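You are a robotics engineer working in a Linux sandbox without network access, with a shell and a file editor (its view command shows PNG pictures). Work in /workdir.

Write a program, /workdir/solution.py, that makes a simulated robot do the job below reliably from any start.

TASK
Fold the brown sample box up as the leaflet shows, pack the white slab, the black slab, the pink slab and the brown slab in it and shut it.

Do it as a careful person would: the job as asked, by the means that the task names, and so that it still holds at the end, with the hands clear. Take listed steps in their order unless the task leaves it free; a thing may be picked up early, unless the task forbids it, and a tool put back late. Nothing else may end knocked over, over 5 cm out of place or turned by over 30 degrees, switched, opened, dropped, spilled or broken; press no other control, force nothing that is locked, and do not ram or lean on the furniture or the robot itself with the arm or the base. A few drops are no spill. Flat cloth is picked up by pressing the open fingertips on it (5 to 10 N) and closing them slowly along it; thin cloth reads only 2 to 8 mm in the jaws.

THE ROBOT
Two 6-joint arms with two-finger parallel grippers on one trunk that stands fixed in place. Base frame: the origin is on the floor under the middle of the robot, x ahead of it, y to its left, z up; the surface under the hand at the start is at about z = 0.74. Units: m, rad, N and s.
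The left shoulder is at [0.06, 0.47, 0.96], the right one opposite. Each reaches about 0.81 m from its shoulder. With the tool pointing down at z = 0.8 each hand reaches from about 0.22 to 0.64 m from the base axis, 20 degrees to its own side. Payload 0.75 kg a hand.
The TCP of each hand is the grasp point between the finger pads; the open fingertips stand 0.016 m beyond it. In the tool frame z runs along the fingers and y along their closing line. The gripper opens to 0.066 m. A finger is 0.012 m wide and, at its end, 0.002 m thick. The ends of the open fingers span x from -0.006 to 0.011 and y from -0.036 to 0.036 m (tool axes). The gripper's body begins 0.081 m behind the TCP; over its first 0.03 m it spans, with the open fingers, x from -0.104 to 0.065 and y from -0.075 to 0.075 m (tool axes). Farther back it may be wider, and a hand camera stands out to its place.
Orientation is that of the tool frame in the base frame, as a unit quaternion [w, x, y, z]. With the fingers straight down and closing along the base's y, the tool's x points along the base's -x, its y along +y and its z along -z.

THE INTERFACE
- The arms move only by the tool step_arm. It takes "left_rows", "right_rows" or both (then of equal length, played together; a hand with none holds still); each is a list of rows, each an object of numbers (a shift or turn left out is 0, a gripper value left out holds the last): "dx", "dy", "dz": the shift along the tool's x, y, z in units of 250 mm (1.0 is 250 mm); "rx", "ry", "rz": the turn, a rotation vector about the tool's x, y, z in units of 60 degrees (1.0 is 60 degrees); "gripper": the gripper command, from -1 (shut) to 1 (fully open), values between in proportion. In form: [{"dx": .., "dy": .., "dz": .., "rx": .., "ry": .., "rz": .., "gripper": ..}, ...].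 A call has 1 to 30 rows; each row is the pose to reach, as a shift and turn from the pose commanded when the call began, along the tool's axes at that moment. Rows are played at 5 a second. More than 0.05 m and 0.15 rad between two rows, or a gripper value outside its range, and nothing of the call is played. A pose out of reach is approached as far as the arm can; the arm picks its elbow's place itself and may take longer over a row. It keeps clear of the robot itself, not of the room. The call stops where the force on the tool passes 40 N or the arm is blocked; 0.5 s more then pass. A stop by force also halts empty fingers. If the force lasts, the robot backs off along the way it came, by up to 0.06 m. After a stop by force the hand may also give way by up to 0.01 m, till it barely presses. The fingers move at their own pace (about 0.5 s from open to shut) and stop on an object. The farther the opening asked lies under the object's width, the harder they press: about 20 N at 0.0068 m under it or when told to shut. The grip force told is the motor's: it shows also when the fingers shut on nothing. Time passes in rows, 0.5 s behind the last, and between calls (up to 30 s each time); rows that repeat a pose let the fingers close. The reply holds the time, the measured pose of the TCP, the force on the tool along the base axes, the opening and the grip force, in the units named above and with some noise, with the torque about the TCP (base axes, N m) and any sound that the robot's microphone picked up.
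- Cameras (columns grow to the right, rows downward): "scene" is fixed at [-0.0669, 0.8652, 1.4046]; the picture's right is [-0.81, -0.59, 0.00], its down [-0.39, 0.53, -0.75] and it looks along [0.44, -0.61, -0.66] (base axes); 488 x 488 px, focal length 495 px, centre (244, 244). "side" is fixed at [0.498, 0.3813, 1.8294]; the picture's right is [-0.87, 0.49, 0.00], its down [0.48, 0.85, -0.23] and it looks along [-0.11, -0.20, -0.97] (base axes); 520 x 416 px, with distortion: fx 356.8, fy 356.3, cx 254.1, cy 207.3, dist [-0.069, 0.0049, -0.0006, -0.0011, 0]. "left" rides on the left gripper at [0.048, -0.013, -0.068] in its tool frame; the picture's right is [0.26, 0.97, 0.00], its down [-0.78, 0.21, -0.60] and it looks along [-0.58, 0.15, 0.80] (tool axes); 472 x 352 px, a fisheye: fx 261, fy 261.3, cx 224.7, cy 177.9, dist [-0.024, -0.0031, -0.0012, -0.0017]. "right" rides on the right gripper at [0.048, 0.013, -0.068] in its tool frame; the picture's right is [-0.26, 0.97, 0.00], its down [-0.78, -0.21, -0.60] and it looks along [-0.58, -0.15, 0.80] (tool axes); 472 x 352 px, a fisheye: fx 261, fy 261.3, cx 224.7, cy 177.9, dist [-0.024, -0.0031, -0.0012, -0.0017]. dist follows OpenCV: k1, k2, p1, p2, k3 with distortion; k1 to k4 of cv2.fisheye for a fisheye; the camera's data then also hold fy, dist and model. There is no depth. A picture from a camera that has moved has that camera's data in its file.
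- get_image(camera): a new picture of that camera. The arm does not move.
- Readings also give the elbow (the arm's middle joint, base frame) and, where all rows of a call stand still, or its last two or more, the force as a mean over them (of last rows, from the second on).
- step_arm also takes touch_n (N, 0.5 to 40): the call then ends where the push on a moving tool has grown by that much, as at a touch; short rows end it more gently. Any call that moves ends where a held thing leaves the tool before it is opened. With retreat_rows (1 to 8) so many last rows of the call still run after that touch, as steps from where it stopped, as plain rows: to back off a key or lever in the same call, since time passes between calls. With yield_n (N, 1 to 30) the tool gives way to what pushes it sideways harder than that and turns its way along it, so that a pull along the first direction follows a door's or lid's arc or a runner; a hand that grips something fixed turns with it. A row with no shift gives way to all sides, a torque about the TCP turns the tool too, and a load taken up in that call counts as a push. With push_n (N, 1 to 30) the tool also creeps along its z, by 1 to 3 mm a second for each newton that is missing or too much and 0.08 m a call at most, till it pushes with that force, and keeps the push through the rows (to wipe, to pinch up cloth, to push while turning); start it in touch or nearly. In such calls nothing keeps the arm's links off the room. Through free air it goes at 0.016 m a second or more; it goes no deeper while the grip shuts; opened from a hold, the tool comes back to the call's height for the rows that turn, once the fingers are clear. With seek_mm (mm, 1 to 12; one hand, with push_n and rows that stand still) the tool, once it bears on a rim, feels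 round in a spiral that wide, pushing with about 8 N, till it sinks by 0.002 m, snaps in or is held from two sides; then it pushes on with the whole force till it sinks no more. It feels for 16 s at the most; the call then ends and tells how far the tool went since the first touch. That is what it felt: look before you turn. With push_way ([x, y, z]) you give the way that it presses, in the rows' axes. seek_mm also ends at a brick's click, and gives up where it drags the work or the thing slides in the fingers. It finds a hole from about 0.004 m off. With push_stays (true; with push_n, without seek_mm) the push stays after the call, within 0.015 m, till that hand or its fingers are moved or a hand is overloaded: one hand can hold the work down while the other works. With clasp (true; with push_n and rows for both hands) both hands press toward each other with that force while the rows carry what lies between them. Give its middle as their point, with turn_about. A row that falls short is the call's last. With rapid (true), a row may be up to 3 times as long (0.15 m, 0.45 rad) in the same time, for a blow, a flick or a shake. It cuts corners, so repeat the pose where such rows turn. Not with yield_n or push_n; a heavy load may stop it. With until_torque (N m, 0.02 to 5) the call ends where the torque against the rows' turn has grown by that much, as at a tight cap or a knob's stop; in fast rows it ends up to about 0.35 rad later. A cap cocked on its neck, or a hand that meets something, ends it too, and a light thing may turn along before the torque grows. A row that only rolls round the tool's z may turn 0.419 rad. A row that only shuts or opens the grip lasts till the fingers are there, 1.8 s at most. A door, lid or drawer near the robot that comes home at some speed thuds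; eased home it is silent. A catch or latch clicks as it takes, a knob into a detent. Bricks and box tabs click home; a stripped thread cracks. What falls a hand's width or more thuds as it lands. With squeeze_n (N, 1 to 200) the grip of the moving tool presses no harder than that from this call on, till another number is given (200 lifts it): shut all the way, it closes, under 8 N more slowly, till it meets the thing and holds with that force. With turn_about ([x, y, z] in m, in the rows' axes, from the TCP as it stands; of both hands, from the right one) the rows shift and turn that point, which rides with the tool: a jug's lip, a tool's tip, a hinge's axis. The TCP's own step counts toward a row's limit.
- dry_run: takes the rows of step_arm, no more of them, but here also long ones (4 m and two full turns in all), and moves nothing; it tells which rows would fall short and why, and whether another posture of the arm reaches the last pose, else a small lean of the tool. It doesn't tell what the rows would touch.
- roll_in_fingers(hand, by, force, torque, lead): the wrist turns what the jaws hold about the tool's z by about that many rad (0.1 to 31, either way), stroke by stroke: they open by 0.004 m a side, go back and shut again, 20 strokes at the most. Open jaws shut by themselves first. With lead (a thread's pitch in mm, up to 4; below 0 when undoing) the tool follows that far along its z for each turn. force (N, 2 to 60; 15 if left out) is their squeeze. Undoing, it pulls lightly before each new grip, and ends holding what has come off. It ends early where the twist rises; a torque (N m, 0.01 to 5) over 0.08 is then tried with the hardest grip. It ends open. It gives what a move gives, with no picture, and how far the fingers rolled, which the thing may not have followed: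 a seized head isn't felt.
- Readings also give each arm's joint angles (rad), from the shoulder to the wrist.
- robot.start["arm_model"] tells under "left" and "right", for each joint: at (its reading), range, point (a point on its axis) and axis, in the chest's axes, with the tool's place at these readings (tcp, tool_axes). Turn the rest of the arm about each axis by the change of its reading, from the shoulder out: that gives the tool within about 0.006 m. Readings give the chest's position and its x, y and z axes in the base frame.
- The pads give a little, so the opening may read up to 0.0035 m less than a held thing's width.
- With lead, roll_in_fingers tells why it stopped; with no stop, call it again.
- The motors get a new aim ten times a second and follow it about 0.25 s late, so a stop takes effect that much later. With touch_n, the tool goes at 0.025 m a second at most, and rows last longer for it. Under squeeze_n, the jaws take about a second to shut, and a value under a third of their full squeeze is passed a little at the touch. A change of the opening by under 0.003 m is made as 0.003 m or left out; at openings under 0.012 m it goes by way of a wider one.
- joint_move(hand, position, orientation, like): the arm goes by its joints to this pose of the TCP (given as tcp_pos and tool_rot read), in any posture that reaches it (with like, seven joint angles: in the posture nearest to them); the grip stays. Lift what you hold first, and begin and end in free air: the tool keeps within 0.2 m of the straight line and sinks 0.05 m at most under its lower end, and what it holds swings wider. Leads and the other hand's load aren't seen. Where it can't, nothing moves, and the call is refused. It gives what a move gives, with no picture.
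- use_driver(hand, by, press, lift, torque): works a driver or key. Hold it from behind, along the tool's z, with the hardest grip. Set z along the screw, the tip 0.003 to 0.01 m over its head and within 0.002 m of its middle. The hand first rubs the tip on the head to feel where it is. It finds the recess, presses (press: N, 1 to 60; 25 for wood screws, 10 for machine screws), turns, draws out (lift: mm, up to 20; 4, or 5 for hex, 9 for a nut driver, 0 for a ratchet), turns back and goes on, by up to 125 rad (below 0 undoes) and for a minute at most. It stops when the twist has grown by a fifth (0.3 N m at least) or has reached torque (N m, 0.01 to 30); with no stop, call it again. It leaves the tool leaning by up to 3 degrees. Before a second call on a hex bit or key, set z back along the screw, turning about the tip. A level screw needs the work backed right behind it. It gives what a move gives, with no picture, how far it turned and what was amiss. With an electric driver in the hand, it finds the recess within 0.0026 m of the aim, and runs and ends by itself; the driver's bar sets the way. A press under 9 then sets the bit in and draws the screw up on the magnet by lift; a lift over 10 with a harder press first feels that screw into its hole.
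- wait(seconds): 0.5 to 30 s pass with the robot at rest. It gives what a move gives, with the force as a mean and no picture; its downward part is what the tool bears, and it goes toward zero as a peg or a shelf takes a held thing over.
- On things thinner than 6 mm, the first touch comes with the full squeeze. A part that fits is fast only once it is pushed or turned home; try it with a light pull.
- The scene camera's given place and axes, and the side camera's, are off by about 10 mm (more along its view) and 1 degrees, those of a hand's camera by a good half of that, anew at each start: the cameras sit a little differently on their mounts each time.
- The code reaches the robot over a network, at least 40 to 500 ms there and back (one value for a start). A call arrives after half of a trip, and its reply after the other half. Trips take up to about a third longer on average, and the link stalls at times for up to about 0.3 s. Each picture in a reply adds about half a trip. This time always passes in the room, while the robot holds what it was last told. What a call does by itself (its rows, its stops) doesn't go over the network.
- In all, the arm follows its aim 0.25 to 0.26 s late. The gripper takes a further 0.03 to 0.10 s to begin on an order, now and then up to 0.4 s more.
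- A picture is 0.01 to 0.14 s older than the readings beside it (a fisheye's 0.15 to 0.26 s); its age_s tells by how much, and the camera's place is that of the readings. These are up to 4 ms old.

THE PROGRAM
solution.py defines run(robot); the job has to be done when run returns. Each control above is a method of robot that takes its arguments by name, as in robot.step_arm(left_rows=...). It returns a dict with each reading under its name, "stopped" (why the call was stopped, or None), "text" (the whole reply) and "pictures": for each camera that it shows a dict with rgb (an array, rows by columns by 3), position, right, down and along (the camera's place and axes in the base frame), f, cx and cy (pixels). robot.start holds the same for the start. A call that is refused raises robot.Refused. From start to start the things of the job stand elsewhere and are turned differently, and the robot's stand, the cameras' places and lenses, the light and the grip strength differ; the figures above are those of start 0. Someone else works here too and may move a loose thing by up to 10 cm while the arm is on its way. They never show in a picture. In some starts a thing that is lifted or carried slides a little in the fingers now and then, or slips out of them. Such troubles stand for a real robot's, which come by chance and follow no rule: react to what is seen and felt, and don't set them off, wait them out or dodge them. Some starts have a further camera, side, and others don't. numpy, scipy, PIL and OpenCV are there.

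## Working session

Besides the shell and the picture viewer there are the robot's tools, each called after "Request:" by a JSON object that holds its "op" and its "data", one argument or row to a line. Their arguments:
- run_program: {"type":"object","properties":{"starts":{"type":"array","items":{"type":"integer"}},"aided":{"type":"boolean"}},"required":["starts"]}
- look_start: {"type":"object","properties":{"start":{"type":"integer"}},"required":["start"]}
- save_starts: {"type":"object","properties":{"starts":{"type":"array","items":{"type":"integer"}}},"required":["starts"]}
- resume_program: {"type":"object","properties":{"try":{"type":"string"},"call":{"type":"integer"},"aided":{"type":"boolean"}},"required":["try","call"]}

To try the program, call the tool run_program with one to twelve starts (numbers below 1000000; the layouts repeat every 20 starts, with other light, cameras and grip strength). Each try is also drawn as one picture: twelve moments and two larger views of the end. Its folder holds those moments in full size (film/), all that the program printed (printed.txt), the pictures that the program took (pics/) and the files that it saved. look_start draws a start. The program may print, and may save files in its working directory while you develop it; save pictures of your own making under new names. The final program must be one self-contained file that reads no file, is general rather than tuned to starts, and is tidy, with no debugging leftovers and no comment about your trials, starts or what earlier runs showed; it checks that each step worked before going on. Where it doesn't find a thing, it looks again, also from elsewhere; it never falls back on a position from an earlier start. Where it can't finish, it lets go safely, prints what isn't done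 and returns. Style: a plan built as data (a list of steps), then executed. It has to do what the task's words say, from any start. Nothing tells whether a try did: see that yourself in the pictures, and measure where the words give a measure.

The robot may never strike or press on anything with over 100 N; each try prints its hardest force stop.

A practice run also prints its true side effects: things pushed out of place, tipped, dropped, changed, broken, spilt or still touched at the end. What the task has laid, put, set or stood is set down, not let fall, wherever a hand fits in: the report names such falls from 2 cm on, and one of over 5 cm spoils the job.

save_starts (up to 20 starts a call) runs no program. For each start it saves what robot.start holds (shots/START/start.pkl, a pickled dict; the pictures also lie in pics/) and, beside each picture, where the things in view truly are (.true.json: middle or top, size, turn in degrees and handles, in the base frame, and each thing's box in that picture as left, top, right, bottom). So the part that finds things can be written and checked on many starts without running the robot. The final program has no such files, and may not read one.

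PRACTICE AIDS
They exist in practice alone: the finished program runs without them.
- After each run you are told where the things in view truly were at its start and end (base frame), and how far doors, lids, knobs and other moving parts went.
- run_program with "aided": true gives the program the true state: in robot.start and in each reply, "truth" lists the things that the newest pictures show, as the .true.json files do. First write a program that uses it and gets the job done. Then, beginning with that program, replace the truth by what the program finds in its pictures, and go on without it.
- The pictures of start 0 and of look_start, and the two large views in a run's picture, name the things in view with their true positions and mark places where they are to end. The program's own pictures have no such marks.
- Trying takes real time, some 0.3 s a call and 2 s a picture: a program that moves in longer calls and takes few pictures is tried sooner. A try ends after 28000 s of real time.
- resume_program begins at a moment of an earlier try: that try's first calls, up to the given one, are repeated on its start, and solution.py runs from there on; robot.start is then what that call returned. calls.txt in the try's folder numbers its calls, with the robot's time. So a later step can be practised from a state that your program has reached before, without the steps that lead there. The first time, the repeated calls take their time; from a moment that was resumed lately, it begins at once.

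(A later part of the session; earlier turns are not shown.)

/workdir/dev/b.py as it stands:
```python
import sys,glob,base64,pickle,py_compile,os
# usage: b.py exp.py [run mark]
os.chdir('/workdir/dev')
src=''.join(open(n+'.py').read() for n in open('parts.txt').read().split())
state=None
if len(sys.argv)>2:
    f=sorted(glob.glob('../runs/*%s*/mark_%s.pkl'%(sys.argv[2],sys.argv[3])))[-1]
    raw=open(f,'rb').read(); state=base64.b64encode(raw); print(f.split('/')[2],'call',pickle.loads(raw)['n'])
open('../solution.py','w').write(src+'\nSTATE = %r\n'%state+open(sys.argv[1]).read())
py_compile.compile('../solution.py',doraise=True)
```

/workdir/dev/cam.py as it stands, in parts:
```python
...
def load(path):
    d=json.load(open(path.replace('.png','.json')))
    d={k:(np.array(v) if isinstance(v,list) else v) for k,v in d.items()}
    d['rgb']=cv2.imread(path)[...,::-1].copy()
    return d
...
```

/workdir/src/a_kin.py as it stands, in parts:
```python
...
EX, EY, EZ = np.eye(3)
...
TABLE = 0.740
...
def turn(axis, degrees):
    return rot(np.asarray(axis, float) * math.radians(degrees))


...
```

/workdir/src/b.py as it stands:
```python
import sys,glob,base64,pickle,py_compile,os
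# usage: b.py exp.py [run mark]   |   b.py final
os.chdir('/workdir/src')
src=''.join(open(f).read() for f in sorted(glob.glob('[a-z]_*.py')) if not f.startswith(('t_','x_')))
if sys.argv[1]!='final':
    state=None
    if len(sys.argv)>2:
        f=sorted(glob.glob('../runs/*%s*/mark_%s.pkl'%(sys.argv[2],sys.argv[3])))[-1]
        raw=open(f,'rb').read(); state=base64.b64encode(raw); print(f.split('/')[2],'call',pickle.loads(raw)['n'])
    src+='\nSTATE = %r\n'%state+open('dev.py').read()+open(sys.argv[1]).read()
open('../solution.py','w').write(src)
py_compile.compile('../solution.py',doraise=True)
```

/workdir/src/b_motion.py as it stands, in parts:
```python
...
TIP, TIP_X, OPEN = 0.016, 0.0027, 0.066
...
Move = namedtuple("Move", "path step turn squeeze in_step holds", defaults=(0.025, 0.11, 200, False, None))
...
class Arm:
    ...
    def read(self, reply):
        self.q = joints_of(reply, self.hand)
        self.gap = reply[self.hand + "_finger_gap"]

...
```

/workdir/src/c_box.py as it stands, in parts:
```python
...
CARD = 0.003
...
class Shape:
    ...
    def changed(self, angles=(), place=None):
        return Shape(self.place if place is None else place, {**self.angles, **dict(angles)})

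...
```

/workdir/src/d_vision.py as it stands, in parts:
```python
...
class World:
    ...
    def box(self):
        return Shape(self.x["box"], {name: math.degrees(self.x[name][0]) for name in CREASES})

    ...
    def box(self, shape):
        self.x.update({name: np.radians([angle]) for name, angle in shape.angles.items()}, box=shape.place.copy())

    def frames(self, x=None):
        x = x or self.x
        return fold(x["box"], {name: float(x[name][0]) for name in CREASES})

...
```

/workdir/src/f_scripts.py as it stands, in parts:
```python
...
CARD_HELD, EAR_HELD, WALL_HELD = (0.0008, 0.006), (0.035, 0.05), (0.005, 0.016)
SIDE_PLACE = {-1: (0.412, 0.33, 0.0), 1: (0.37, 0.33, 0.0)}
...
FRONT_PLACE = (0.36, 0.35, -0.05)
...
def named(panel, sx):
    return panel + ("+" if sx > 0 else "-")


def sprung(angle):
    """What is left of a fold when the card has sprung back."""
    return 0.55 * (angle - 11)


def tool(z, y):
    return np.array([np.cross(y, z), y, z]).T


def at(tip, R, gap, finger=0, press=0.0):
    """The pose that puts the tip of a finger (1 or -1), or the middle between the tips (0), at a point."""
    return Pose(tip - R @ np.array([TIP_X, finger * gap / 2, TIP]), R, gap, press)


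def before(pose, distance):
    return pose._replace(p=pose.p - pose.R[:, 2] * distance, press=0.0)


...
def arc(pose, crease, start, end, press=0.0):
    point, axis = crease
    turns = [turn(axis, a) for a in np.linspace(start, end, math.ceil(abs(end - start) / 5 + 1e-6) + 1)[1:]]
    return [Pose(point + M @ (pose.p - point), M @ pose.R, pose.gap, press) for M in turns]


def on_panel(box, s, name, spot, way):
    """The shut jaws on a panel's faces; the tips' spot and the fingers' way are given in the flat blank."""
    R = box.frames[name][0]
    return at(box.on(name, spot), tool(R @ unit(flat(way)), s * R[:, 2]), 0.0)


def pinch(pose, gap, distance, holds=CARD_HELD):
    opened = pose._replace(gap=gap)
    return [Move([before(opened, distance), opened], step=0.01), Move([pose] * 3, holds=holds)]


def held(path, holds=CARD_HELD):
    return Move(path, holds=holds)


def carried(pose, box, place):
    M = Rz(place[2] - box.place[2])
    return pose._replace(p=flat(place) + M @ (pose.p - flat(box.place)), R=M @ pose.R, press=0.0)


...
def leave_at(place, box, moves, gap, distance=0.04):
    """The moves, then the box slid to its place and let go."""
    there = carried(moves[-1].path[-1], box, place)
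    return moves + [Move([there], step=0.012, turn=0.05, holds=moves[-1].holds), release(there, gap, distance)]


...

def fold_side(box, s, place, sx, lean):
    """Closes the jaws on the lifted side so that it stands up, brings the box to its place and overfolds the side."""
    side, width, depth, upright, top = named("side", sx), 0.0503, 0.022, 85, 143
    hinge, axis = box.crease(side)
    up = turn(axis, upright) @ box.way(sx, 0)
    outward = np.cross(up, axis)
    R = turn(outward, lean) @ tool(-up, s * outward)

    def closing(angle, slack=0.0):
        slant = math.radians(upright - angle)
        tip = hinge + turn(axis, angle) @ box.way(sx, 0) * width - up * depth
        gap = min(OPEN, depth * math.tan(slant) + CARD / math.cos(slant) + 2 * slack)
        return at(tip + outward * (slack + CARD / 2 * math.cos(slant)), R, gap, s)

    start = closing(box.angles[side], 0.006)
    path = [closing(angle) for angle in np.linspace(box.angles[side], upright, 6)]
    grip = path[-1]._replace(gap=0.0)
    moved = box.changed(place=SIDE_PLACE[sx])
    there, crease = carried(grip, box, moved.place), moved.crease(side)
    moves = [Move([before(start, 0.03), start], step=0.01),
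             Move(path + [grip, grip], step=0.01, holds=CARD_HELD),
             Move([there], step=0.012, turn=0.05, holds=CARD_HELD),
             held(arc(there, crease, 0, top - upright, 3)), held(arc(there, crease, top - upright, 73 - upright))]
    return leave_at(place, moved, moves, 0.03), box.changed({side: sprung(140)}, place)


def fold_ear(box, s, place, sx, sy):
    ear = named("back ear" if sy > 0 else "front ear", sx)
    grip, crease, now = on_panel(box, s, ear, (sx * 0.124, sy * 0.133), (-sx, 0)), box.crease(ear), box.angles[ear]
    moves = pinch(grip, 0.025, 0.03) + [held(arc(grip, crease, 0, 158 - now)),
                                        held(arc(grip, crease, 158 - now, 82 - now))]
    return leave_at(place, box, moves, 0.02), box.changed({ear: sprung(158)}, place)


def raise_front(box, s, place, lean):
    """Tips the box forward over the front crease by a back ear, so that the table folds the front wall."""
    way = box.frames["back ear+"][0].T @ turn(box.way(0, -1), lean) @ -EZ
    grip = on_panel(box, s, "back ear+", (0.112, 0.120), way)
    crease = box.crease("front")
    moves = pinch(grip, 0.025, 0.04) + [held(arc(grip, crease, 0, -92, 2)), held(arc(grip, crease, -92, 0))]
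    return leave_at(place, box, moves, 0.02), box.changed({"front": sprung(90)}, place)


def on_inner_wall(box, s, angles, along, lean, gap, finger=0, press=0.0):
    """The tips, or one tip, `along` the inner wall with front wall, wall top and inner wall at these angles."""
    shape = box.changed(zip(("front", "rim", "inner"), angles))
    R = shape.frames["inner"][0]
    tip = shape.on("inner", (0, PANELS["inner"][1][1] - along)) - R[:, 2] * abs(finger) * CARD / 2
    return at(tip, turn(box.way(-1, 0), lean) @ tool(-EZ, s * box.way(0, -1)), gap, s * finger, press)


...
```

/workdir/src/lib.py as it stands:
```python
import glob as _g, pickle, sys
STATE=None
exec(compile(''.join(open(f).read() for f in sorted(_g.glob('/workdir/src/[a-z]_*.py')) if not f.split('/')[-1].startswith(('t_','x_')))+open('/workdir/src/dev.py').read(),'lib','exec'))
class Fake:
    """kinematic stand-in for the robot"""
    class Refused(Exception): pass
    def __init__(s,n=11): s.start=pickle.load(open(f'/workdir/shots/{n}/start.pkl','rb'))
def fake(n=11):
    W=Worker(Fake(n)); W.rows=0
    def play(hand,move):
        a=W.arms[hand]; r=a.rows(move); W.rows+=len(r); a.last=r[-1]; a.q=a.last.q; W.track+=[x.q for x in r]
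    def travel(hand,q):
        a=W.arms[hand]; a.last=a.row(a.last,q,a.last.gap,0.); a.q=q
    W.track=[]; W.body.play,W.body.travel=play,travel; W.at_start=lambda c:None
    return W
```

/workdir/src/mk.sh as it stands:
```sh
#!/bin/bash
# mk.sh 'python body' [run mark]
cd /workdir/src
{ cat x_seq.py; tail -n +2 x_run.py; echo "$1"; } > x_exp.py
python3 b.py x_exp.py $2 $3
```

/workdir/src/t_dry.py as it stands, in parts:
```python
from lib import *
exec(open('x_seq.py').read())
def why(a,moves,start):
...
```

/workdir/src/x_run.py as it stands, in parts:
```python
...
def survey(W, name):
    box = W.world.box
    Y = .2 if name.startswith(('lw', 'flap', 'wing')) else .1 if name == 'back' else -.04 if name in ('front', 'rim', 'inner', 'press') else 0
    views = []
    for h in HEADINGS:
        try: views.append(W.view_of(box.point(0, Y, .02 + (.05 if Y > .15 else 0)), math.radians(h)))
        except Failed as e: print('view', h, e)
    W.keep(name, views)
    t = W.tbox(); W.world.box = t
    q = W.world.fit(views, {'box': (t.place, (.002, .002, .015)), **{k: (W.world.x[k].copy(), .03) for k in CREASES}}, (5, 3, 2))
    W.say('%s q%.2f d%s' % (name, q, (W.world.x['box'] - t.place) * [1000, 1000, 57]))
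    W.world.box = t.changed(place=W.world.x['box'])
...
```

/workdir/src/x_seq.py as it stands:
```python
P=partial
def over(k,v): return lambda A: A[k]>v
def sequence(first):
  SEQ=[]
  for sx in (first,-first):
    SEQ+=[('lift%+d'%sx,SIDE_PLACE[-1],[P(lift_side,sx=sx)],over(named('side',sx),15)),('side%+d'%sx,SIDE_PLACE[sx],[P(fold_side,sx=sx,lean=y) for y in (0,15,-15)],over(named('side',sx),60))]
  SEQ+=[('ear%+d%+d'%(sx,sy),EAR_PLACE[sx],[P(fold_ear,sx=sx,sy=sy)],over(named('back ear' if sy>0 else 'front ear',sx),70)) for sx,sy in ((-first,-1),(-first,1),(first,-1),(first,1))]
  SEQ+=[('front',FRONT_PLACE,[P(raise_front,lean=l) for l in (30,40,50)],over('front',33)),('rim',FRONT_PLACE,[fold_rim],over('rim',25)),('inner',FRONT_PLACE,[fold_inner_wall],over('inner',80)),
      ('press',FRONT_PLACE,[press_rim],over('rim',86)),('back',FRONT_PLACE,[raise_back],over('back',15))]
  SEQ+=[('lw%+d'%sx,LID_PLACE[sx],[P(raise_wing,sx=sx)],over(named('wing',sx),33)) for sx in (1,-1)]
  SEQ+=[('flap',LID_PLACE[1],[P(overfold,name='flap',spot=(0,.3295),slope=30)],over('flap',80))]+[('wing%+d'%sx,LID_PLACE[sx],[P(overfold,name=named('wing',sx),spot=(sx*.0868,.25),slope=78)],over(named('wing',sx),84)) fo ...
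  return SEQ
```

```bash
cd /workdir/dev; cat prim.py
```

```text
def earpinch(lab, sx, roll=40, sq=15, lean=0, lift=.006, turn=.11):
    g = 0.054
    def spot():
        out = lab.D(sx, 0); c = lab.P(sx * (0.0932 + g / 2), 0.122, 0.005 * abs(math.sin(lean)))
        return at(c, lab.orient(c, out, unit(lab.D(0, -math.sin(lean), -math.cos(lean))))[1], g)
    lab.hover(spot)
    P = spot(); F = -EZ * 6; out = lab.D(sx, 0); s = np.sign(P.R[:, 1] @ out)
    lab.go([P, P._replace(push=F)], step=0.004, tag='seat')
    lab.go([P._replace(push=F, gap=0)] * 2, squeeze_n=sq, tag='close')
    if lab.L.gap < .03: lab.leave(0.03); return False
    h = lab.P(sx * .0915, .122, .0015)
    lab.go(arc(P._replace(gap=0), h, np.cross(out, EZ), 0, roll * D2R, EZ * lift), tag='roll')
    a = lab.L.aim; ok = lab.L.gap > .03
    if ok: lab.go([a._replace(gap=.05, p=a.p + a.R[:, 1] * s * .003)] * 2, squeeze_n=200)
    lab.leave(0.05 if ok else .01, tag='off'); return ok

def crease(lab, hinge, out0, width, th, e=85, top=138, d=.022, sq=200, press=3, dwell=0, flat_to=None, shift=NONE):
    out = lab.D(*out0); ax = np.cross(out, EZ); h = lab.P(*hinge, .0015)
    way = lambda t: rot(ax * t) @ out
    e = e * D2R; a = way(e); n = np.cross(a, ax)
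    s, R = lab.orient(h + a * .03, n, -a)
    def pose(t, extra=0.0, inner=0.0):
        edge = h + way(t) * width
        g = min(OPEN, d * math.tan(e - t) + .003 / math.cos(e - t) + extra + inner)
        return at(edge - a * d + n * (extra + .0015 * math.cos(e - t)), R, g, s)
    P0 = pose(th, .006, .006)
    lab.above(P0, 0.03)
    lab.go([P0], step=0.01)
    path = [pose(t) for t in np.linspace(th, e, 6)]
    P1 = path[-1]._replace(gap=0)
    lab.go(path + [P1, P1], step=0.01, squeeze_n=sq, tag='pinch')
    F = -EZ * press
    lab.go(arc(P1, h, ax, 0, top * D2R - e, shift, push=F), tag='fold')
    h = h + shift
    if dwell:
        lab.B.take(lab.robot.wait(seconds=dwell)); lab.note(lab.B.reply); lab.say('dwell')
    if not flat_to:
        lab.go(arc(lab.L.aim, h, ax, 0, -(top - 65) * D2R, push=NONE))
        lab.leave(0.03, tag='off'); return
    r = width - d
    def pressing(t, tilt, g, F):
        t = t * D2R
        return at(h + way(t) * r + np.cross(way(t), ax) * .0015, rot(ax * ((90 + tilt) * D2R - e)) @ R, g, s, -EZ * F)
    lab.go([pressing(top + 12, top - 92, .014, 5)._replace(gap=0)], step=.006, tag='lead')
    lab.go([pressing(top + 10, top - 95, .014, 6)] * 2, step=.006, tag='open')
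    lab.go([pressing(top + 12, 30, .018, 8), pressing(165, 10, .028, 10)], step=.006, tag='transfer')
    lab.go([pressing(flat_to, -3, .034, 16)] * 2, step=.006, tag='flat')
    lab.go([pressing(160, 0, .034, 6), pressing(140, 0, .034, 3), pressing(115, 0, .034, 0), pressing(90, 0, .034, 0)], step=.01, tag='back')
    lab.leave(0.034, tag='off')


GRIPPER = np.array([[x, y, z] for x in (-.104, .065) for y in (-.075, .075) for z in (-.081, -.111)])
def cramped(P):
    c = GRIPPER @ P.R.T + P.p
    return max(0, np.max((.19 - c[:, 0]) * (c[:, 2] < .87)), c[:, 0].max() - .57)

def grasp_on(lab, name, spot, way, paths=lambda P: []):
    """pinch pose on a panel: spot and finger way in the flat blank; the flip that suits the wrist best"""
    R, t = lab.w.frames()[name]
    tip, z = R @ flat(spot) + t, R @ flat(way)
    best = None
    for s in (1, -1):
        P = at(tip, np.array([np.cross(s * R[:, 2], z), s * R[:, 2], z]).T, 0)
        qs = [ik('left', p.p, p.R) for p in [P] + paths(P)]
        if all(q is not None for q in qs):
            roll = np.unwrap([q[5] + q[3] * math.cos(q[4]) for q in qs]); cost = np.abs(roll).max() + 100 * max(cramped(p) for p in [P] + paths(P))
            if best is None or cost < best[0]: best = cost, P, s
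    return best[1:]

def crease_of(lab, name):
    parent, point, out, _ = PANELS[name]
    R, t = lab.w.frames()[parent]
    return R @ flat(point) + t, R @ np.cross(flat(out), EZ)

def earfold(lab, sx, sy, end=158):
    name = ('back ear' if sy > 0 else 'front ear') + '+-'[sx < 0]
    h, ax = crease_of(lab, name); th = lab.w.x[name][0]
    P, s = grasp_on(lab, name, (sx * .124, sy * .133), (-sx, 0), lambda P: arc(P, h, ax, 0, end * D2R - th))
    lab.above(P._replace(gap=.025), 0.03)
    lab.go([P._replace(gap=.025)], step=0.01)
    lab.go([P, P, P], squeeze_n=200)
    lab.go(arc(P, h, ax, 0, end * D2R - th), tag='fold')
    lab.go(arc(P, h, ax, end * D2R - th, 90 * D2R - th))
    lab.leave(0.02)

def carry_to(lab, goal):
    a = lab.L.aim; b = lab.w.x['box']; M = Rz(goal[2] - b[2])
    lab.go([a._replace(p=flat(goal) + M @ (a.p - flat(b)), R=M @ a.R, push=NONE)], step=.012, turn=.05, tag='carry')
    lab.w.x['box'] = np.array(goal, float)

def pitch(lab, sx, sy, angle=55, press=5, goal=None):
    name = ('back ear' if sy > 0 else 'front ear') + '+-'[sx < 0]
    h, ax = crease_of(lab, 'back' if sy > 0 else 'front')
    R, t = lab.w.frames()[name]
    way = (R.T @ -EZ)[:2]
    P, s = grasp_on(lab, name, (sx * .110, sy * .122), unit(way), lambda P: arc(P, h, ax, 0, -angle * D2R))
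    lab.above(P._replace(gap=.025), 0.04)
    lab.go([P._replace(gap=.025)], step=0.01)
    lab.go([P, P, P], squeeze_n=200, tag='pinch')
    lab.go(arc(P, h, ax, 0, -angle * D2R, push=-EZ * press), tag='pitch')
    lab.go(arc(P, h, ax, -angle * D2R, 0), tag='back')
    if goal is not None: carry_to(lab, goal)
    lab.w.x['back' if sy > 0 else 'front'] = np.array([.55 * (angle - 13) * D2R])
    lab.leave(0.02)

def frontup(lab, e=42, top=97, X=0.0):
    width = .107; th = lab.w.x['front'][0]; e = e * D2R
    out = lab.D(0, -1); ax = np.cross(out, EZ); h = lab.P(X, -.0965, .0015)
    way = lambda t: rot(ax * t) @ out
    a = way(e); n = np.cross(a, ax)
    s, R = lab.orient(h + a * .03, n, -a)
    edge0 = h + way(th) * width
    d = min(.068, (edge0[2] - TABLE - .008) / math.sin(e))
    def pose(t, extra=0.0, inner=0.0):
        edge = h + way(t) * width
        g = min(OPEN, d * math.tan(e - t) + .003 / math.cos(e - t) + extra + inner)
        return at(edge - a * d + n * (extra + .0015 * math.cos(e - t)), R, g, s)
    P0 = pose(th, .005, .010); print('d', d, P0.gap)
    lab.above(P0, d + .01)
    lab.go([P0], step=0.015, tag='in')
    path = [pose(t) for t in np.linspace(th, e, 6)]
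    P1 = at(h + a * .043, R, 0)
    lab.go(path[:2] + [at(h + a * .043, R, .014), P1, P1, P1], step=0.006, squeeze_n=200, tag='pinch')
    lab.go(arc(P1, h, ax, 0, top * D2R - e, push=-EZ * 2), tag='fold')
    lab.go(arc(P1, h, ax, top * D2R - e, 48 * D2R - e))
    a = lab.L.aim._replace(gap=.02, push=NONE)
    lab.go([a, a, a._replace(p=a.p - a.R[:, 2] * .07)], tag='off')
    lab.w.x['front'] = np.array([45 * D2R])

def curl(f, r, i, along):
    """(inward, up) of a point on the inner wall, from the front crease"""
    angles = np.cumsum([f, r, i]) * D2R; L = np.array([.0515, .007, along])
    return np.array([-L @ np.cos(angles), L @ np.sin(angles) + .0015])

def rollover(lab, X=-.0, r=.027):
    f0, r0, i0 = (lab.w.x[k][0] / D2R for k in ('front', 'rim', 'inner'))
    ax = lab.D(-1, 0)
    s, R0 = lab.orient(lab.P(X, -.1, .05), lab.D(0, -1))
    if R0[:, 0] @ lab.D(1, 0) * X < 0: print('camera side', R0[:, 0])
    def pose(state, lean, gap, finger=0, lift=0.0, F=0.0, along=r):
        u, z = curl(*state, along); phi = sum(state) * D2R
        u, z = u - .0015 * abs(finger) * math.sin(phi), z - .0015 * abs(finger) * math.cos(phi)
        return at(lab.P(X, -.0965 + u, z + lift), rot(ax * lean * D2R) @ R0, gap, s * finger, -EZ * F)
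    keys = np.array([(f0, r0, i0), (88, max(r0, 8), max(i0, 25)), (90, 13, 60)])
    states = [a + (b - a) * t for a, b in zip(keys, keys[1:]) for t in np.linspace(0, 1, 8)]
    P0 = pose(states[0], sum(states[0]) - 90, .024)
    lab.above(P0, .035)
    lab.go([P0], step=.01)
    lab.go([P0._replace(gap=0)] * 3, squeeze_n=200, tag='pinch')
    lab.go([pose(st, sum(st) - 90, 0) for st in states[1:]], tag='curl')
    lab.go([pose((90, 14, 64), 70, .014, 1, F=4)] * 2)
    lab.go([pose((90, 15, 72), 35, .028, 1, F=5), pose((90, 16, 88), -12, .032, 1, F=6)], tag='pivot')
    lab.go([pose((90, 16, 88), -12, .0, 1, F=6)], step=.003)
    lab.go([pose((90, 16, 88), 22, .0, -1, F=6, along=r + .003)], tag='swap')
    lab.go([pose((90, 16, 88), 22, .055, -1, F=6, along=r + .003)], step=.003, tag='wide')
    lab.go([pose((90, 30, 90), 5, .05, -1, F=8, along=r + .003)], step=.004, tag='down')
    lab.go([pose((90, 50, 90), 0, .04, -1, F=8, along=r + .003)], step=.004, tag='down')
    lab.shot('left'); lab.mark('v')
    P = at(lab.P(X, -.093, .020), R0, 0, 0, -EZ * 2)
    lab.go([pose((90, 70, 90), 0, .022, -1, F=5, along=r + .003)], step=.004, tag='squeeze')
    lab.go([P._replace(gap=.014), P, P, P], step=.004, tag='squeeze'); print(lab.B.reply['text'][-200:])
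    lab.leave(.03, .05, tag='off')

def rimover(lab, X=0.0, r=-.0045, top=(70, 92, 0), press=6):
    f0, r0, i0 = (lab.w.x[k][0] / D2R for k in ('front', 'rim', 'inner'))
    ax = lab.D(-1, 0)
    s, R0 = lab.orient(lab.P(X, -.1, .05), lab.D(0, -1))
    def pose(state, gap, F=0.0):
        u, z = curl(*state, r)
        return at(lab.P(X, -.0965 + u, z), rot(ax * (sum(state) - 90) * D2R) @ R0, gap, 0, -EZ * F)
    keys = np.array([(f0, r0, i0), (65, 30, 0), top, (48, 46, 2)])
    P0 = pose(keys[0], .020)
    lab.above(P0, .065)
    lab.go([P0], step=.01)
    lab.go([P0._replace(gap=0)] * 3, squeeze_n=200, tag='pinch')
    for a, b, F in zip(keys, keys[1:], (press, press, 0)):
        lab.go([pose(a + (b - a) * t, 0, F) for t in np.linspace(0, 1, 7)[1:]], tag='rim')
    lab.leave(.02, .065, tag='off')

def rollover(lab, X=-.0, r=.020):
    f0, r0, i0 = (lab.w.x[k][0] / D2R for k in ('front', 'rim', 'inner'))
    ax = lab.D(-1, 0)
    s, R0 = lab.orient(lab.P(X, -.1, .05), lab.D(0, -1))
    def pose(state, lean, gap, finger=0, lift=0.0, F=0.0, along=r):
        u, z = curl(*state, along); phi = sum(state) * D2R
        u, z = u - .0015 * abs(finger) * math.sin(phi), z - .0015 * abs(finger) * math.cos(phi)
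        return at(lab.P(X, -.0965 + u, z + lift), rot(ax * lean * D2R) @ R0, gap, s * finger, -EZ * F)
    keys = np.array([(f0, r0, i0), (85, 68, 10)])
    states = [a + (b - a) * t for a, b in zip(keys, keys[1:]) for t in np.linspace(0, 1, 12)]
    P0 = pose(states[0], sum(states[0]) - 90, .024)
    lab.above(P0, .045)
    lab.go([P0], step=.01)
    lab.go([P0._replace(gap=0)] * 3, squeeze_n=200, tag='pinch')
    lab.go([pose(st, sum(st) - 90, 0) for st in states[1:]], tag='curl')
    kw = dict(in_step=True)
    lab.go([pose((85, 72, 9), 70, .014, 1, F=4)] * 2, tag='open')
    lab.go([pose((88, 79, 10), 35, .030, 1, F=6), pose((90, 86, 11), -15, .036, 1, F=8)], tag='pivot', **kw)
    lab.go([pose((90, 86, 11), -15, .013, 1, F=8)], step=.0018, tag='close', **kw)
    r2 = r + .013
    lab.go([pose((90, 86, 11), 7, .013, 1, F=8), pose((90, 87, 13), 20, .013, -1, F=7, along=r2)], tag='swap')
    lab.mark('u')
    lab.go([pose((90, 87, 13), 20, .058, -1, F=7, along=r2)], step=.0018, tag='wide', **kw)
    lab.go([pose((90, 88, 28), 3, .050, -1, F=8, along=r2), pose((90, 88, 36), 0, .042, -1, F=8, along=r2)], step=.003, tag='down', **kw)
    lab.go([pose((90, 88, 52), 0, .032, -1, F=8, along=r2)], step=.003, tag='down', **kw)
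    lab.mark('v')
    P = at(lab.P(X, -.093, .020), R0, 0, 0, -EZ * 2)
    lab.go([pose((90, 88, 72), 0, .02, -1, F=5, along=r2)], step=.003, tag='squeeze', **kw)
    lab.go([P._replace(gap=.014), P, P, P], step=.004, tag='squeeze')
    lab.leave(.04, .05, tag='off')

def lock(lab):
    ax = lab.D(-1, 0)
    s, R0 = lab.orient(lab.P(0, -.1, .05), lab.D(0, -1))
    def pose(z, lean, gap, F=0.0):
        "outer fingertip on the front wall"
        return at(lab.P(0, -.098, z), rot(ax * lean * D2R) @ R0, gap, s, -EZ * F)
    def go(tag, *ps, g=None):
        for _ in range(3):
            if not lab.go([p if g is None else p._replace(gap=g) for p in ps], step=.003, turn=.04, tag=tag): break
    go('low', pose(.028, 0, .028), pose(.016, 0, .026))
    go('sq', pose(.016, 0, .022), pose(.017, -6, .02), pose(.017, -9, .014), g=0)
    go('over', pose(.016, 0, .010, 5), pose(.016, 8, .010, 8), g=0)
    go('over', pose(.016, 13, .010, 14), g=0)
    go('back', pose(.018, 0, .010, 0), g=0)

def backpitch(lab, angle=95, goal=None):
    P = lab.L.aim._replace(push=NONE)
    h, ax = crease_of(lab, 'back')
    lab.go(arc(P, h, ax, 0, -angle / 2 * D2R), tag='pitch')
    lab.go(arc(P, h, ax, -angle / 2 * D2R, -angle * D2R), tag='pitch')
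    lab.go(arc(P, h, ax, -angle * D2R, 0), tag='back')
    if goal is not None: carry_to(lab, goal)
    lab.leave(.04, .05, tag='off')

def pressrim(lab, forces=(10, 20), X=0.0):
    s, R = lab.orient(lab.P(X, -.09, .06), lab.D(1, 0))
    P = at(lab.P(X, -.0905, .055), R, OPEN)
    lab.above(P, .02)
    for F in forces: lab.go([P, P._replace(push=-EZ * F), P._replace(push=-EZ * F)], step=.005, tag='rim')
    lab.leave(OPEN, .03, tag='off')

def wing1(lab, sx, end=95, goal=None):
    name = 'wing' + '+-'[sx < 0]
    h, ax = crease_of(lab, name); th = lab.w.x[name][0]
    P, s = grasp_on(lab, name, (sx * .110, .290), unit((-sx * .05, -1)), lambda P: arc(P, h, ax, 0, end * D2R - th))
    lab.above(P._replace(gap=.035), 0.04)
    lab.go([P._replace(gap=.035)], step=0.01)
    lab.go([P, P, P], squeeze_n=200, tag='pinch')
    lab.go(arc(P, h, ax, 0, end * D2R - th), tag='fold')
    lab.go(arc(P, h, ax, end * D2R - th, 48 * D2R - th))
    if goal is not None: carry_to(lab, goal)
    lab.leave(0.025, tag='off'); lab.w.x[name] = np.array([46 * D2R])

def overfold(lab, name, spot, e, top=148, d=.017, flat_to=180, goal=None):
    w = lab.w; beta = w.x['back'][0]; th = w.x[name][0] / D2R; width = .043; r = width - d
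    out0 = PANELS[name][2]
    def hinge(b):
        R, t = w.frames(dict(w.x, back=np.array([b]), lid=w.x['lid'] * b / beta))['lid']
        return R @ flat(spot) + t, R @ flat(out0), R @ np.cross(flat(out0), EZ)
    def pose(b, t, hand, gap, finger=1, F=0.0, along=r):
        """the fingertip on the panel's back (finger 1) with the panel at t and the fingers at hand degrees"""
        h, out, ax = hinge(b)
        way, z = rot(ax * t * D2R) @ out, -rot(ax * hand * D2R) @ out
        y = s * np.cross(-z, ax)
        return at(h + way * along + np.cross(way, ax) * .0015 * finger, np.array([np.cross(y, z), y, z]).T, gap, s * finger, -EZ * F)
    best = None
    for s in (1, -1):
        qs = [ik('left', *pose(b, t, t, 0)[:2]) for b, t in ((beta, e), (0, 90), (0, 120), (0, top))]
        if any(q is None for q in qs): continue
        cost = np.abs(np.unwrap([q[5] + q[3] * math.cos(q[4]) for q in qs])).max()
        if best is None or cost < best[0]: best = cost, s
    s = best[1]
    P0 = pose(beta, (e + th) / 2, e, .036, 0)
    lab.above(P0, .03)
    lab.go([P0], step=.01)
    P1 = pose(beta, e, e, 0, 0)
    lab.go([P1, P1, P1], squeeze_n=200, tag='pinch')
    lab.go([pose(beta * (1 - k), e + (90 - e) * k, e + (90 - e) * k, 0, 0) for k in np.linspace(0, 1, 7)[1:]], tag='down')
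    lab.go([pose(0, t, t, 0, 0, 3) for t in np.linspace(90, top, 12)[1:]], tag='fold')
    lab.go([pose(0, top + 2, top - 22, .013, 1, 5)], step=.004, tag='open', in_step=True)
    lab.go([pose(0, top + 4, top - 45, .026, 1, 6), pose(0, 160, 92, .028, 1, 7)], step=.004, tag='pivot', in_step=True)
    lab.go([pose(0, flat_to, 92, .028, 1, 12)] * 2, step=.004, tag='flat')
    lab.go([pose(0, t, 92, .028, 1, F) for t, F in ((165, 6), (145, 4), (125, 2), (105, 1))], step=.006, tag='back')
    P1 = pose(0, 92, 92, 0, 0)
    lab.go([P1, P1, P1], squeeze_n=200, tag='again')
    lab.go([pose(beta * k, 92, 92, 0, 0) for k in np.linspace(0, 1, 6)[1:]])
    if goal is not None: carry_to(lab, goal)
    lab.leave(.03, tag='off'); w.x[name] = np.array([90 * D2R])
```

```bash
cd /workdir; cat runs/033_start11/printed.txt | cut -c1-260; ls runs/033_start11 | head -50; grep -n -i "force" runs/033_start11/calls.txt | head
```

```text
calib 0.82 [-0.  -1.6 -7.1 36.2 34.4 -7.9  0.1 -0.4 -3. ]
lift+1 q0.84 d[ 0.4  0.1 -0.2] | box 378,270 y2 S+=20 
side+1 q0.84 d[-0.7  0.  -0.6] | box 411,325 y0 S+=72 
  FAILED lift-1 stopped in row 8 (left hand): the held thing left the tool; the commanded pose is now the measured one
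lift-1 q0.83 d[-0.6  0.8 -0. ] | box 407,323 y0 
lift-1 q0.83 d[-0.5  0.4 -0.7] | box 410,324 y2 S-=20 
  FAILED side-1 n row 2 (left hand): the force on the tool passed its limit at 59 N (the readings are from after the stop); the commanded pose is now the measured one
side-1 q0.83 d[ 0.4  0.6 -0.6] | box 409,324 y2 
side-1 q0.86 d[-0.1  0.3 -0.6] | box 434,334 y0 S-=73 
ear-1-1 q0.83 d[-0.2  0.7  0.1] | box 432,338 y0 FE-=81 
ear-1+1 q0.85 d[ 0.6  0.9 -0.3] | box 374,323 y-1 BE-=81 
ear+1-1 q0.86 d[ 0.4  1.  -0.6] | box 378,332 y-4 FE+=78 
ear+1+1 q0.85 d[-0.2  0.1 -0.2] | box 369,336 y1 BE+=78 
  . e[ 1 -1  1] F[-7  1  9] g25.2 | box 369,336 y1 
  . e[ 2 -1  1] F[-4  1  9] g1.8 | box 369,334 y1 
  . e[-2  1 -6] F[-6 13  4] g1.8 | box 351,295 y-63 t41 S+=8 BE+=128 B=-3 
  . e[ 0 -2  2] F[-6 -1 10] g1.8 | box 344,364 y-16 t5 S+=71 BE+=96 B=4 
  . e[ 0 -1  1] F[-8 -2  6] g1.8 | box 347,364 y-14 t4 BE+=90 
  . e[ 0 -2 -1] F[  7   0 -14] g19.8 | box 347,364 y-14 S+=49 BE+=83 B=0 
front q0.86 d[-0.7  1.  -0.6] | box 347,364 y-14 
  . e[1 0 1] F[-8  2  9] g24.8 | box 347,364 y-14 
  . e[ 2 -1  2] F[-7  1  7] g1.8 | box 347,363 y-14 
  . e[-2  2 -5] F[-3 11  3] g1.8 | box 308,303 y-69 t39 S+=-11 BE+=136 B=-3 
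  . e[ 1 -1  2] F[-7 -2  9] g1.8 | box 345,364 y-15 S+=49 BE+=83 B=0 
  . e[ 1 -1  2] F[ 10   2 -11] g1.8 | box 360,347 y-4 
  . e[1 0 0] F[  8  -2 -14] g19.8 | box 360,346 y-4 S+=29 
front q0.86 d[ 0.3  0.9 -0.6] | box 360,346 y-4 
  . e[ 0 -1  1] F[-7  2  9] g25.2 | box 360,346 y-4 
  . e[ 2 -1  1] F[-6  1  8] g1.8 | box 360,345 y-4 
  . e[-1  1 -6] F[-5 10  3] g1.8 | box 323,228 y-31 t39 S+=2 BE+=136 B=-2 
  . e[ 0 -2  1] F[-8 -2  9] g1.8 | box 359,344 y-4 S+=29 BE+=83 
  . e[ 2 -2  3] F[1 0 7] g1.8 | box 363,345 y-4 t1 
  . e[ 0 -2  1] F[  8  -1 -13] g19.8 | box 363,345 y-3 
front q0.86 d[ 0.6  0.2 -0.9] | box 363,345 y-3 
calls.txt
film
film.png
mark_ear+1+1.pkl
mark_ear+1-1.pkl
mark_ear-1+1.pkl
mark_ear-1-1.pkl
mark_lift+1.pkl
mark_lift-1.pkl
mark_side+1.pkl
mark_side-1.pkl
pics
printed.txt
solution.py
views_001.pkl
views_002.pkl
views_003.pkl
views_004.pkl
views_005.pkl
views_006.pkl
views_007.pkl
views_008.pkl
views_009.pkl
views_010.pkl
views_011.pkl
views_012.pkl
views_013.pkl
views_014.pkl
views_015.pkl
views_016.pkl
views_017.pkl
views_018.pkl
views_019.pkl
views_020.pkl
views_021.pkl
views_022.pkl
views_023.pkl
```

```bash
cd /workdir; sed -n 1,3p runs/033_start11/calls.txt | cut -c1-300; grep -n -i "stop" runs/033_start11/calls.txt | cut -c1-300 | head; python3 - <<'E'
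import pickle
for n in ('lift-1','side-1','ear+1+1'):
    print(n,pickle.load(open(f'/workdir/runs/033_start11/mark_{n}.pkl','rb'))['n'])
E
```

```text
1 1.8 s joint_move
2 3.4 s step_arm
3 5.6 s joint_move
lift-1 109
side-1 152
ear+1+1 240
```

```bash
cd /workdir/src; python3 - <<'E'
s=open('f_scripts.py').read()
a=s.index('def fold_side('); b=s.index('def fold_ear(')
s=s[:a]+'''def scoop(box, s, name, width, slope, depth, lean=0):
    """The moves that close the jaws round a slanting panel's edge, so that it rises to the slope of the fingers."""
    hinge, axis = box.crease(name)
    out = np.cross(EZ, axis)
    up = turn(axis, slope) @ out
    under = np.cross(up, axis)
    R = turn(under, lean) @ tool(-up, s * under)

    def closing(angle, slack=0.0):
        edge, slant = hinge + turn(axis, angle) @ out * width, math.radians(slope - angle)
        deep = min(depth, (edge[2] - TABLE - 0.005) / up[2])
        gap = min(OPEN, deep * math.tan(slant) + CARD / math.cos(slant) + 2 * slack)
        return at(edge - up * deep + under * (slack + CARD / 2 * math.cos(slant)), R, gap, s)

    start, path = closing(box.angles[name], 0.006), [closing(a) for a in np.linspace(box.angles[name], slope, 6)]
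    return [Move([before(start, depth + 0.01), start], step=0.01),
            Move(path + [path[-1]._replace(gap=0.0)] * 2, step=0.008, holds=CARD_HELD)]


def fold_side(box, s, place, sx, lean):
    """Stands the lifted side up between the jaws, brings the box to its place and overfolds the side."""
    side, upright, moved = named("side", sx), 85, box.changed(place=SIDE_PLACE[sx])
    moves = scoop(box, s, side, 0.0503, upright, 0.022, lean)
    grip, crease = carried(moves[-1].path[-1], box, moved.place), moved.crease(side)
    moves += [Move([grip], step=0.012, turn=0.05, holds=CARD_HELD), held(arc(grip, crease, 0, 143 - upright, 3)),
              held(arc(grip, crease, 143 - upright, 73 - upright))]
    return leave_at(place, moved, moves, 0.03), box.changed({side: sprung(140)}, place)


'''+s[b:]
a=s.index('def raise_front('); b=s.index('def on_inner_wall(')
s=s[:a]+'''def lift_front(box, s, place, sx):
    """Tips the box forward over the front crease by a front ear, so that the table lifts the front wall."""
    ear, crease = named("front ear", sx), box.crease("front")
    grip = on_panel(box, s, ear, (sx * 0.110, -0.122), box.frames[ear][0].T @ -EZ)
    moves = pinch(grip, 0.025, 0.04) + [held(arc(grip, crease, 0, -55, 5)), held(arc(grip, crease, -55, 0))]
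    return leave_at(place, box, moves, 0.02), box.changed({"front": sprung(53)}, place)


def raise_front(box, s, place):
    """Takes the lifted front wall from its free end and folds it up against the ears."""
    slope, crease = 42, box.crease("front")
    moves = scoop(box, s, "front", 0.107, slope, 0.064)
    grip = moves[-1].path[-1]
    moves += [held(arc(grip, crease, 0, 97 - slope, 2)), held(arc(grip, crease, 97 - slope, 46 - slope))]
    return leave_at(place, box, moves, 0.02, 0.07), box.changed({"front": 44}, place)


'''+s[b:]
open('f_scripts.py','w').write(s)
s=open('x_seq.py').read()
s=s.replace("('front',FRONT_PLACE,[P(raise_front,lean=l) for l in (30,40,50)],over('front',33)),","('pitch',FRONT_PLACE,[P(lift_front,sx=x) for x in (-1,1)],over('front',17)),('front',FRONT_PLACE,[raise_front],over('front',33)),")
open('x_seq.py','w').write(s)
s=open('x_run.py').read()
s=s.replace("('front', 'rim', 'inner', 'press')","('pitch', 'front', 'rim', 'inner', 'press')")
open('x_run.py','w').write(s)
E
python3 t_dry.py
```

```text
lift+1 [(0, 'c1.1 cr0@0 as0@2 lee19 q4 7 q3 0..155'), (1, 'c2.5 cr0@0 as6@2 lee33 q4 0 q3 -27..0')]
side+1 [(2, 'c1.0 cr4@3 as0@3 lee16 q4 32 q3 7..108'), (0, 'c1.1 cr2@5 as0@4 lee20 q4 13 q3 -5..141')]
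lift-1 [(1, 'c0.2 cr0@0 as0@3 lee30 q4 20 q3 -2..0'), (0, 'c0.2 cr0@0 as0@2 lee30 q4 20 q3 -1..0')]
side-1 [(1, 'c0.5 cr0@0 as0@4 lee19 q4 14 q3 -13..41'), (5, 'c0.8 cr4@3 as0@4 lee16 q4 33 q3 -4..43')]
ear-1-1 [(0, 'c0.4 cr0@0 as0@0 lee31 q4 20 q3 25..37'), (1, 'c0.8 cr0@0 as0@3 lee20 q4 20 q3 -153..-142')]
ear-1+1 [(1, 'c1.2 cr0@0 as1@2 lee21 q4 3 q3 -2..36'), (0, 'cinf cr0@0 as1@2 lee-31 q4 3 q3 0..38')]
ear+1-1 [(0, 'c0.3 cr0@0 as0@2 lee16 q4 75 q3 -9..-7'), (1, 'c2.1 cr0@0 as0@3 lee2 q4 75 q3 170..172')]
ear+1+1 [(1, 'c0.2 cr0@0 as0@3 lee29 q4 69 q3 -3..0'), (0, 'cinf cr0@0 as0@2 lee-5 q4 68 q3 176..179')]
pitch [(0, 'c1.4 cr11@2 as0@2 lee17 q4 36 q3 3..25'), (2, 'c2.1 cr6@2 as0@0 lee3 q4 50 q3 2..36')]
front [(1, 'c0.6 cr0@0 as0@2 lee12 q4 38 q3 -9..27'), (0, 'c0.7 cr0@0 as0@3 lee12 q4 37 q3 -10..26')]
rim [(1, 'c0.4 cr0@0 as0@2 lee19 q4 33 q3 -87..26'), (0, 'cinf cr0@0 as0@3 lee-93 q4 33 q3 -268..-154')]
inner [(1, 'c0.4 cr0@0 as0@6 lee30 q4 32 q3 -81..15'), (0, 'cinf cr0@0 as0@4 lee-81 q4 32 q3 -81..15')]
press [(0, 'c0.1 cr0@0 as0@0 lee50 q4 44 q3 0..0'), (1, 'c0.2 cr0@0 as0@3 lee51 q4 44 q3 0..0')]
back [(1, 'c0.8 cr0@0 as0@4 lee11 q4 38 q3 -59..0'), (0, 'cinf cr0@0 as0@2 lee-63 q4 37 q3 -238..-180')]
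lw+1 [(0, 'c1.1 cr6@4 as0@5 lee17 q4 88 q3 -52..-49'), (0, 'c2.4 cr6@4 as0@3 lee4 q4 88 q3 127..130')]
lw-1 [(1, 'c0.3 cr0@0 as0@2 lee37 q4 80 q3 -45..-37'), (0, 'c9.8 cr0@0 as0@2 lee17 q4 81 q3 134..143')]
flap [(0, 'c0.3 cr0@0 as0@11 lee29 q4 31 q3 -30..60'), (0, 'cinf cr0@0 as0@5 lee-73 q4 31 q3 149..240')]
wing-1 [(1, 'c0.4 cr0@0 as0@3 lee15 q4 31 q3 0..41'), (0, 'c0.5 cr0@0 as0@3 lee15 q4 31 q3 0..41')]
wing+1 [(0, 'c1.1 cr0@0 as0@5 lee30 q4 0 q3 0..28'), (1, 'c1.2 cr0@0 as1@5 lee30 q4 0 q3 0..28')]
```

```bash
cd /workdir/src; ./mk.sh 'HEADINGS=(-135,-45,45,135); VERBOSE=("pitch","front","inner")
def run(robot): W=Dev(robot); folding(W,"pitch")' 033 ear+1+1
```

```text
033_start11 call 240
```

Request:
{"op": "resume_program", "data": {
  "try": "033_start11",
  "call": 240,
  "aided": true
}}

```text
start 11: the program ran to its end; ended at 832 s after 189 calls; force stops 2, the hardest at 59 N; side effects: none; picture: runs/034_start11/film.png
truly, at the start (base frame, m): brown sample box middle [0.375, 0.269, 0.741], turned 1.0 degrees; white slab middle [0.456, -0.212, 0.759], turned 10.0 degrees; brown sample box inside top [0.375, 0.271, 0.743], turned 1.0 degrees; black slab middle [0.545, -0.199, 0.759], turned 5.0 degrees; pink slab middle [0.441, -0.108, 0.759], turned 7.0 degrees; brown slab middle [0.53, -0.095, 0.759], turned 12.0 degrees; sample job board middle [0.493, -0.154, 0.744], turned 8.0 degrees; brown sample box inner wall middle [0.379, 0.09, 0.741], turned to 0.0 degrees (shut 90.0, open 0.0); brown sample box front wall middle [0.378, 0.147, 0.741], turned to -0.0 degrees (shut 90.0, open 0.0); brown sample box left side middle [0.257, 0.266, 0.741], turned to 0.0 degrees (shut 90.0, open 0.0); brown sample box wall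 top middle [0.378, 0.118, 0.741], turned to -0.0 degrees (shut 90.0, open 0.0); brown sample box left front ear middle [0.261, 0.144, 0.741], turned to -0.0 degrees (shut 90.0, open 0.0); brown sample box right side middle [0.492, 0.272, 0.741], turned to 0.0 degrees (shut 90.0, open 0.0); brown sample box right front ear middle [0.495, 0.15, 0.741], turned to -0.0 degrees (shut 90.0, open 0.0); brown sample box back wall middle [0.371, 0.391, 0.741], turned to -0.0 degrees (shut 90.0, open 0.0); brown sample box left back ear middle [0.255, 0.388, 0.741], turned to 0.0 degrees (shut 90.0, open 0.0)
truly, at the end (base frame, m): brown sample box middle [0.365, 0.393, 0.741], turned 0.0 degrees; white slab middle [0.456, -0.212, 0.759], turned 10.0 degrees; brown sample box inside top [0.365, 0.395, 0.743], turned 0.0 degrees; black slab middle [0.545, -0.199, 0.759], turned 5.0 degrees; pink slab middle [0.441, -0.108, 0.759], turned 7.0 degrees; brown slab middle [0.53, -0.095, 0.759], turned 12.0 degrees; brown sample box right lid wing middle [0.473, 0.621, 0.804], turned to 1.2 degrees (shut 90.0, open 0.0); brown sample box right back ear middle [0.429, 0.49, 0.768], turned to 83.0 degrees (shut 90.0, open 0.0); brown sample box lid middle [0.366, 0.619, 0.802], turned to 10.5 degrees (shut 90.0, open 0.0); brown sample box back wall middle [0.366, 0.514, 0.75], turned to 18.5 degrees (shut 90.0, open 0.0); brown sample box right side middle [0.457, 0.393, 0.767], turned to 88.6 degrees (shut 90.0, open 0.0); brown sample box lid flap middle [0.367, 0.717, 0.857], turned to 0.3 degrees (shut 90.0, open 0.0); brown sample box left back ear middle [0.302, 0.49, 0.768], turned to 83.3 degrees (shut 90.0, open 0.0); brown sample box left lid wing middle [0.259, 0.622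, 0.804], turned to 1.3 degrees (shut 90.0, open 0.0); brown sample box left side middle [0.273, 0.394, 0.767], turned to 88.6 degrees (shut 90.0, open 0.0); brown sample box wall top middle [0.364, 0.3, 0.793], turned to 76.0 degrees (shut 90.0, open 0.0)
truly, parts that move: brown sample box inner wall turns from 90 (shut) to 0 (open) degrees: 0 at the start, -2.8 to 106.7 on the way, 102.9 at the end; brown sample box front wall turns from 90 (shut) to 0 (open) degrees: -0 at the start, -0 to 90.5 on the way, 89.6 at the end; brown sample box left side turns from 90 (shut) to 0 (open) degrees: 0 at the start, 0 to 139.3 on the way, 88.6 at the end; brown sample box wall top turns from 90 (shut) to 0 (open) degrees: -0 at the start, -0 to 93.8 on the way, 76 at the end; brown sample box left front ear turns from 90 (shut) to 0 (open) degrees: -0 at the start, -3.8 to 156.9 on the way, 89.6 at the end; brown sample box right side turns from 90 (shut) to 0 (open) degrees: 0 at the start, 0 to 139.3 on the way, 88.6 at the end; brown sample box right front ear turns from 90 (shut) to 0 (open) degrees: -0 at the start, -4.3 to 154 on the way, 89.6 at the end; brown sample box back wall turns from 90 (shut) to 0 (open) degrees: -0 at the start, -10.9 to 60.7 on the way, 18.5 at the end
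. e[ 0  1 -2] F[0 0 8] g1.8 | box 370,337 y1 
  . e[-2 -2 -1] F[-10  19  20] g2.0 | box 337,331 y21 t45 S-=61 FE-=63 F=45 B=-11 
  . e[ 0  0 -1] F[  7 -10  -1] g2.0 | box 348,354 y13 S-=74 FE-=70 F=19 B=0 
  . e[0 0 0] F[  8 -10  -2] g2.0 | box 345,364 y7 
  . e[ 1  0 -2] F[  0   2 -10] g19.8 | box 345,364 y7 
pitch q0.90 d[-0.2  0.7 -0.1] | box 345,364 y7 
  . e[ 1 -5  2] F[ 11 -18  -5] g34.8 | box 345,364 y7 
  . e[ 1  0 -3] F[ 11 -15  -8] g2.4 | box 342,376 y8 F=31 R=10 
  . e[ 1 -2  5] F[ 7 -7  2] g2.6 | box 342,377 y8 FE-=86 FE+=85 F=79 R=17 
  . e[ 2 -2  2] F[-9 12  5] g2.4 | box 343,370 y8 FE+=82 F=42 R=5 
  . e[ 1  0 -1] F[  9 -11  -6] g2.4 | box 359,357 y-2 F=38 R=7 
  . e[ 1 -1  2] F[-10  16   2] g20.4 | box 359,357 y-2 R=4 
front q0.87 d[-0.8  1.5 -0. ] | box 359,357 y-2 
rim q0.90 d[ 0.2  0.6 -0.5] | box 356,363 y-1 S+=74 R=44 
  . e[0 0 0] F[ 2 -1  5] g24.0 | box 356,363 y-1 
  . e[ 0  1 -2] F[-3  2  4] g1.8 | box 356,365 y-1 
  . e[4 0 1] F[-8 -1  8] g1.8 | box 360,368 y0 t1 S-=76 FE-=103 FE+=105 F=80 R=71 I=9 
  . e[5 1 2] F[ 8  1 -1] g15.2 | box 360,371 y0 FE-=95 FE+=96 F=76 
  . e[ 4 -3  6] F[-6  7 19] g36.2 | box 359,372 y0 S-=82 S+=82 FE-=102 FE+=105 R=85 
  . e[ 3 -1  4] F[-8  9 17] g12.0 | box 358,374 y0 S-=85 S+=85 R=90 
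  . e[1 2 3] F[ 2  4 20] g12.6 | box 357,374 y0 S-=91 S+=91 FE-=108 FE+=111 R=94 
  . e[2 2 3] F[-6  4  0] g58.2 | box 357,374 y-1 FE-=89 FE+=90 
  . e[ 0  1 -3] F[-1  2  7] g32.2 | box 356,365 y-1 F=88 R=85 I=57 
  . e[ 2 -2  4] F[-7  5  9] g26.4 | box 357,363 y-1 I=67 
  . e[2 0 1] F[-8  8  3] g10.4 | box 357,366 y-1 t3 R=70 I=107 B=-2 
  . e[1 1 2] F[11 -7  8] g9.4 | box 357,365 y-1 F=90 R=79 I=101 heard: click, click
  . e[1 1 0] F[-7  6  3] g8.4 | box 356,365 y-1 
  . e[ 0  0 -2] F[ 0  2 -9] g40.4 | box 357,365 y-1 
inner q0.85 d[-0.6  1.7 -0.2] | box 357,365 y-1 
press q0.85 d[-0.7  1.2 -0.4] | box 356,367 y-1 R=85 I=94 
press q0.85 d[-0.1  1.3 -0.5] | box 355,368 y-1 R=89 I=90 
  FAILED back  row 19 (left hand): the force on the tool passed its limit at 40 N (the readings are from after the stop); the commanded pose is now the measured one
back q0.86 d[ 0.4  1.1 -0.5] | box 365,393 y0 BE+=83 R=76 I=103 B=18 L=10 
  FAILED lw+1 the left hand has no room to work there
lw+1 q0.84 d[-0.   2.1 -0.4] | box 365,393 y0 
  FAILED lw+1 the left hand has no room to work there
lw+1 q0.82 d[ 0.5  1.8 -0.3] | box 365,393 y0 
  FAILED lw+1 the left hand has no room to work there
lw+1 q0.82 d[ 0.   1.7 -0.3] | box 365,393 y0
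```

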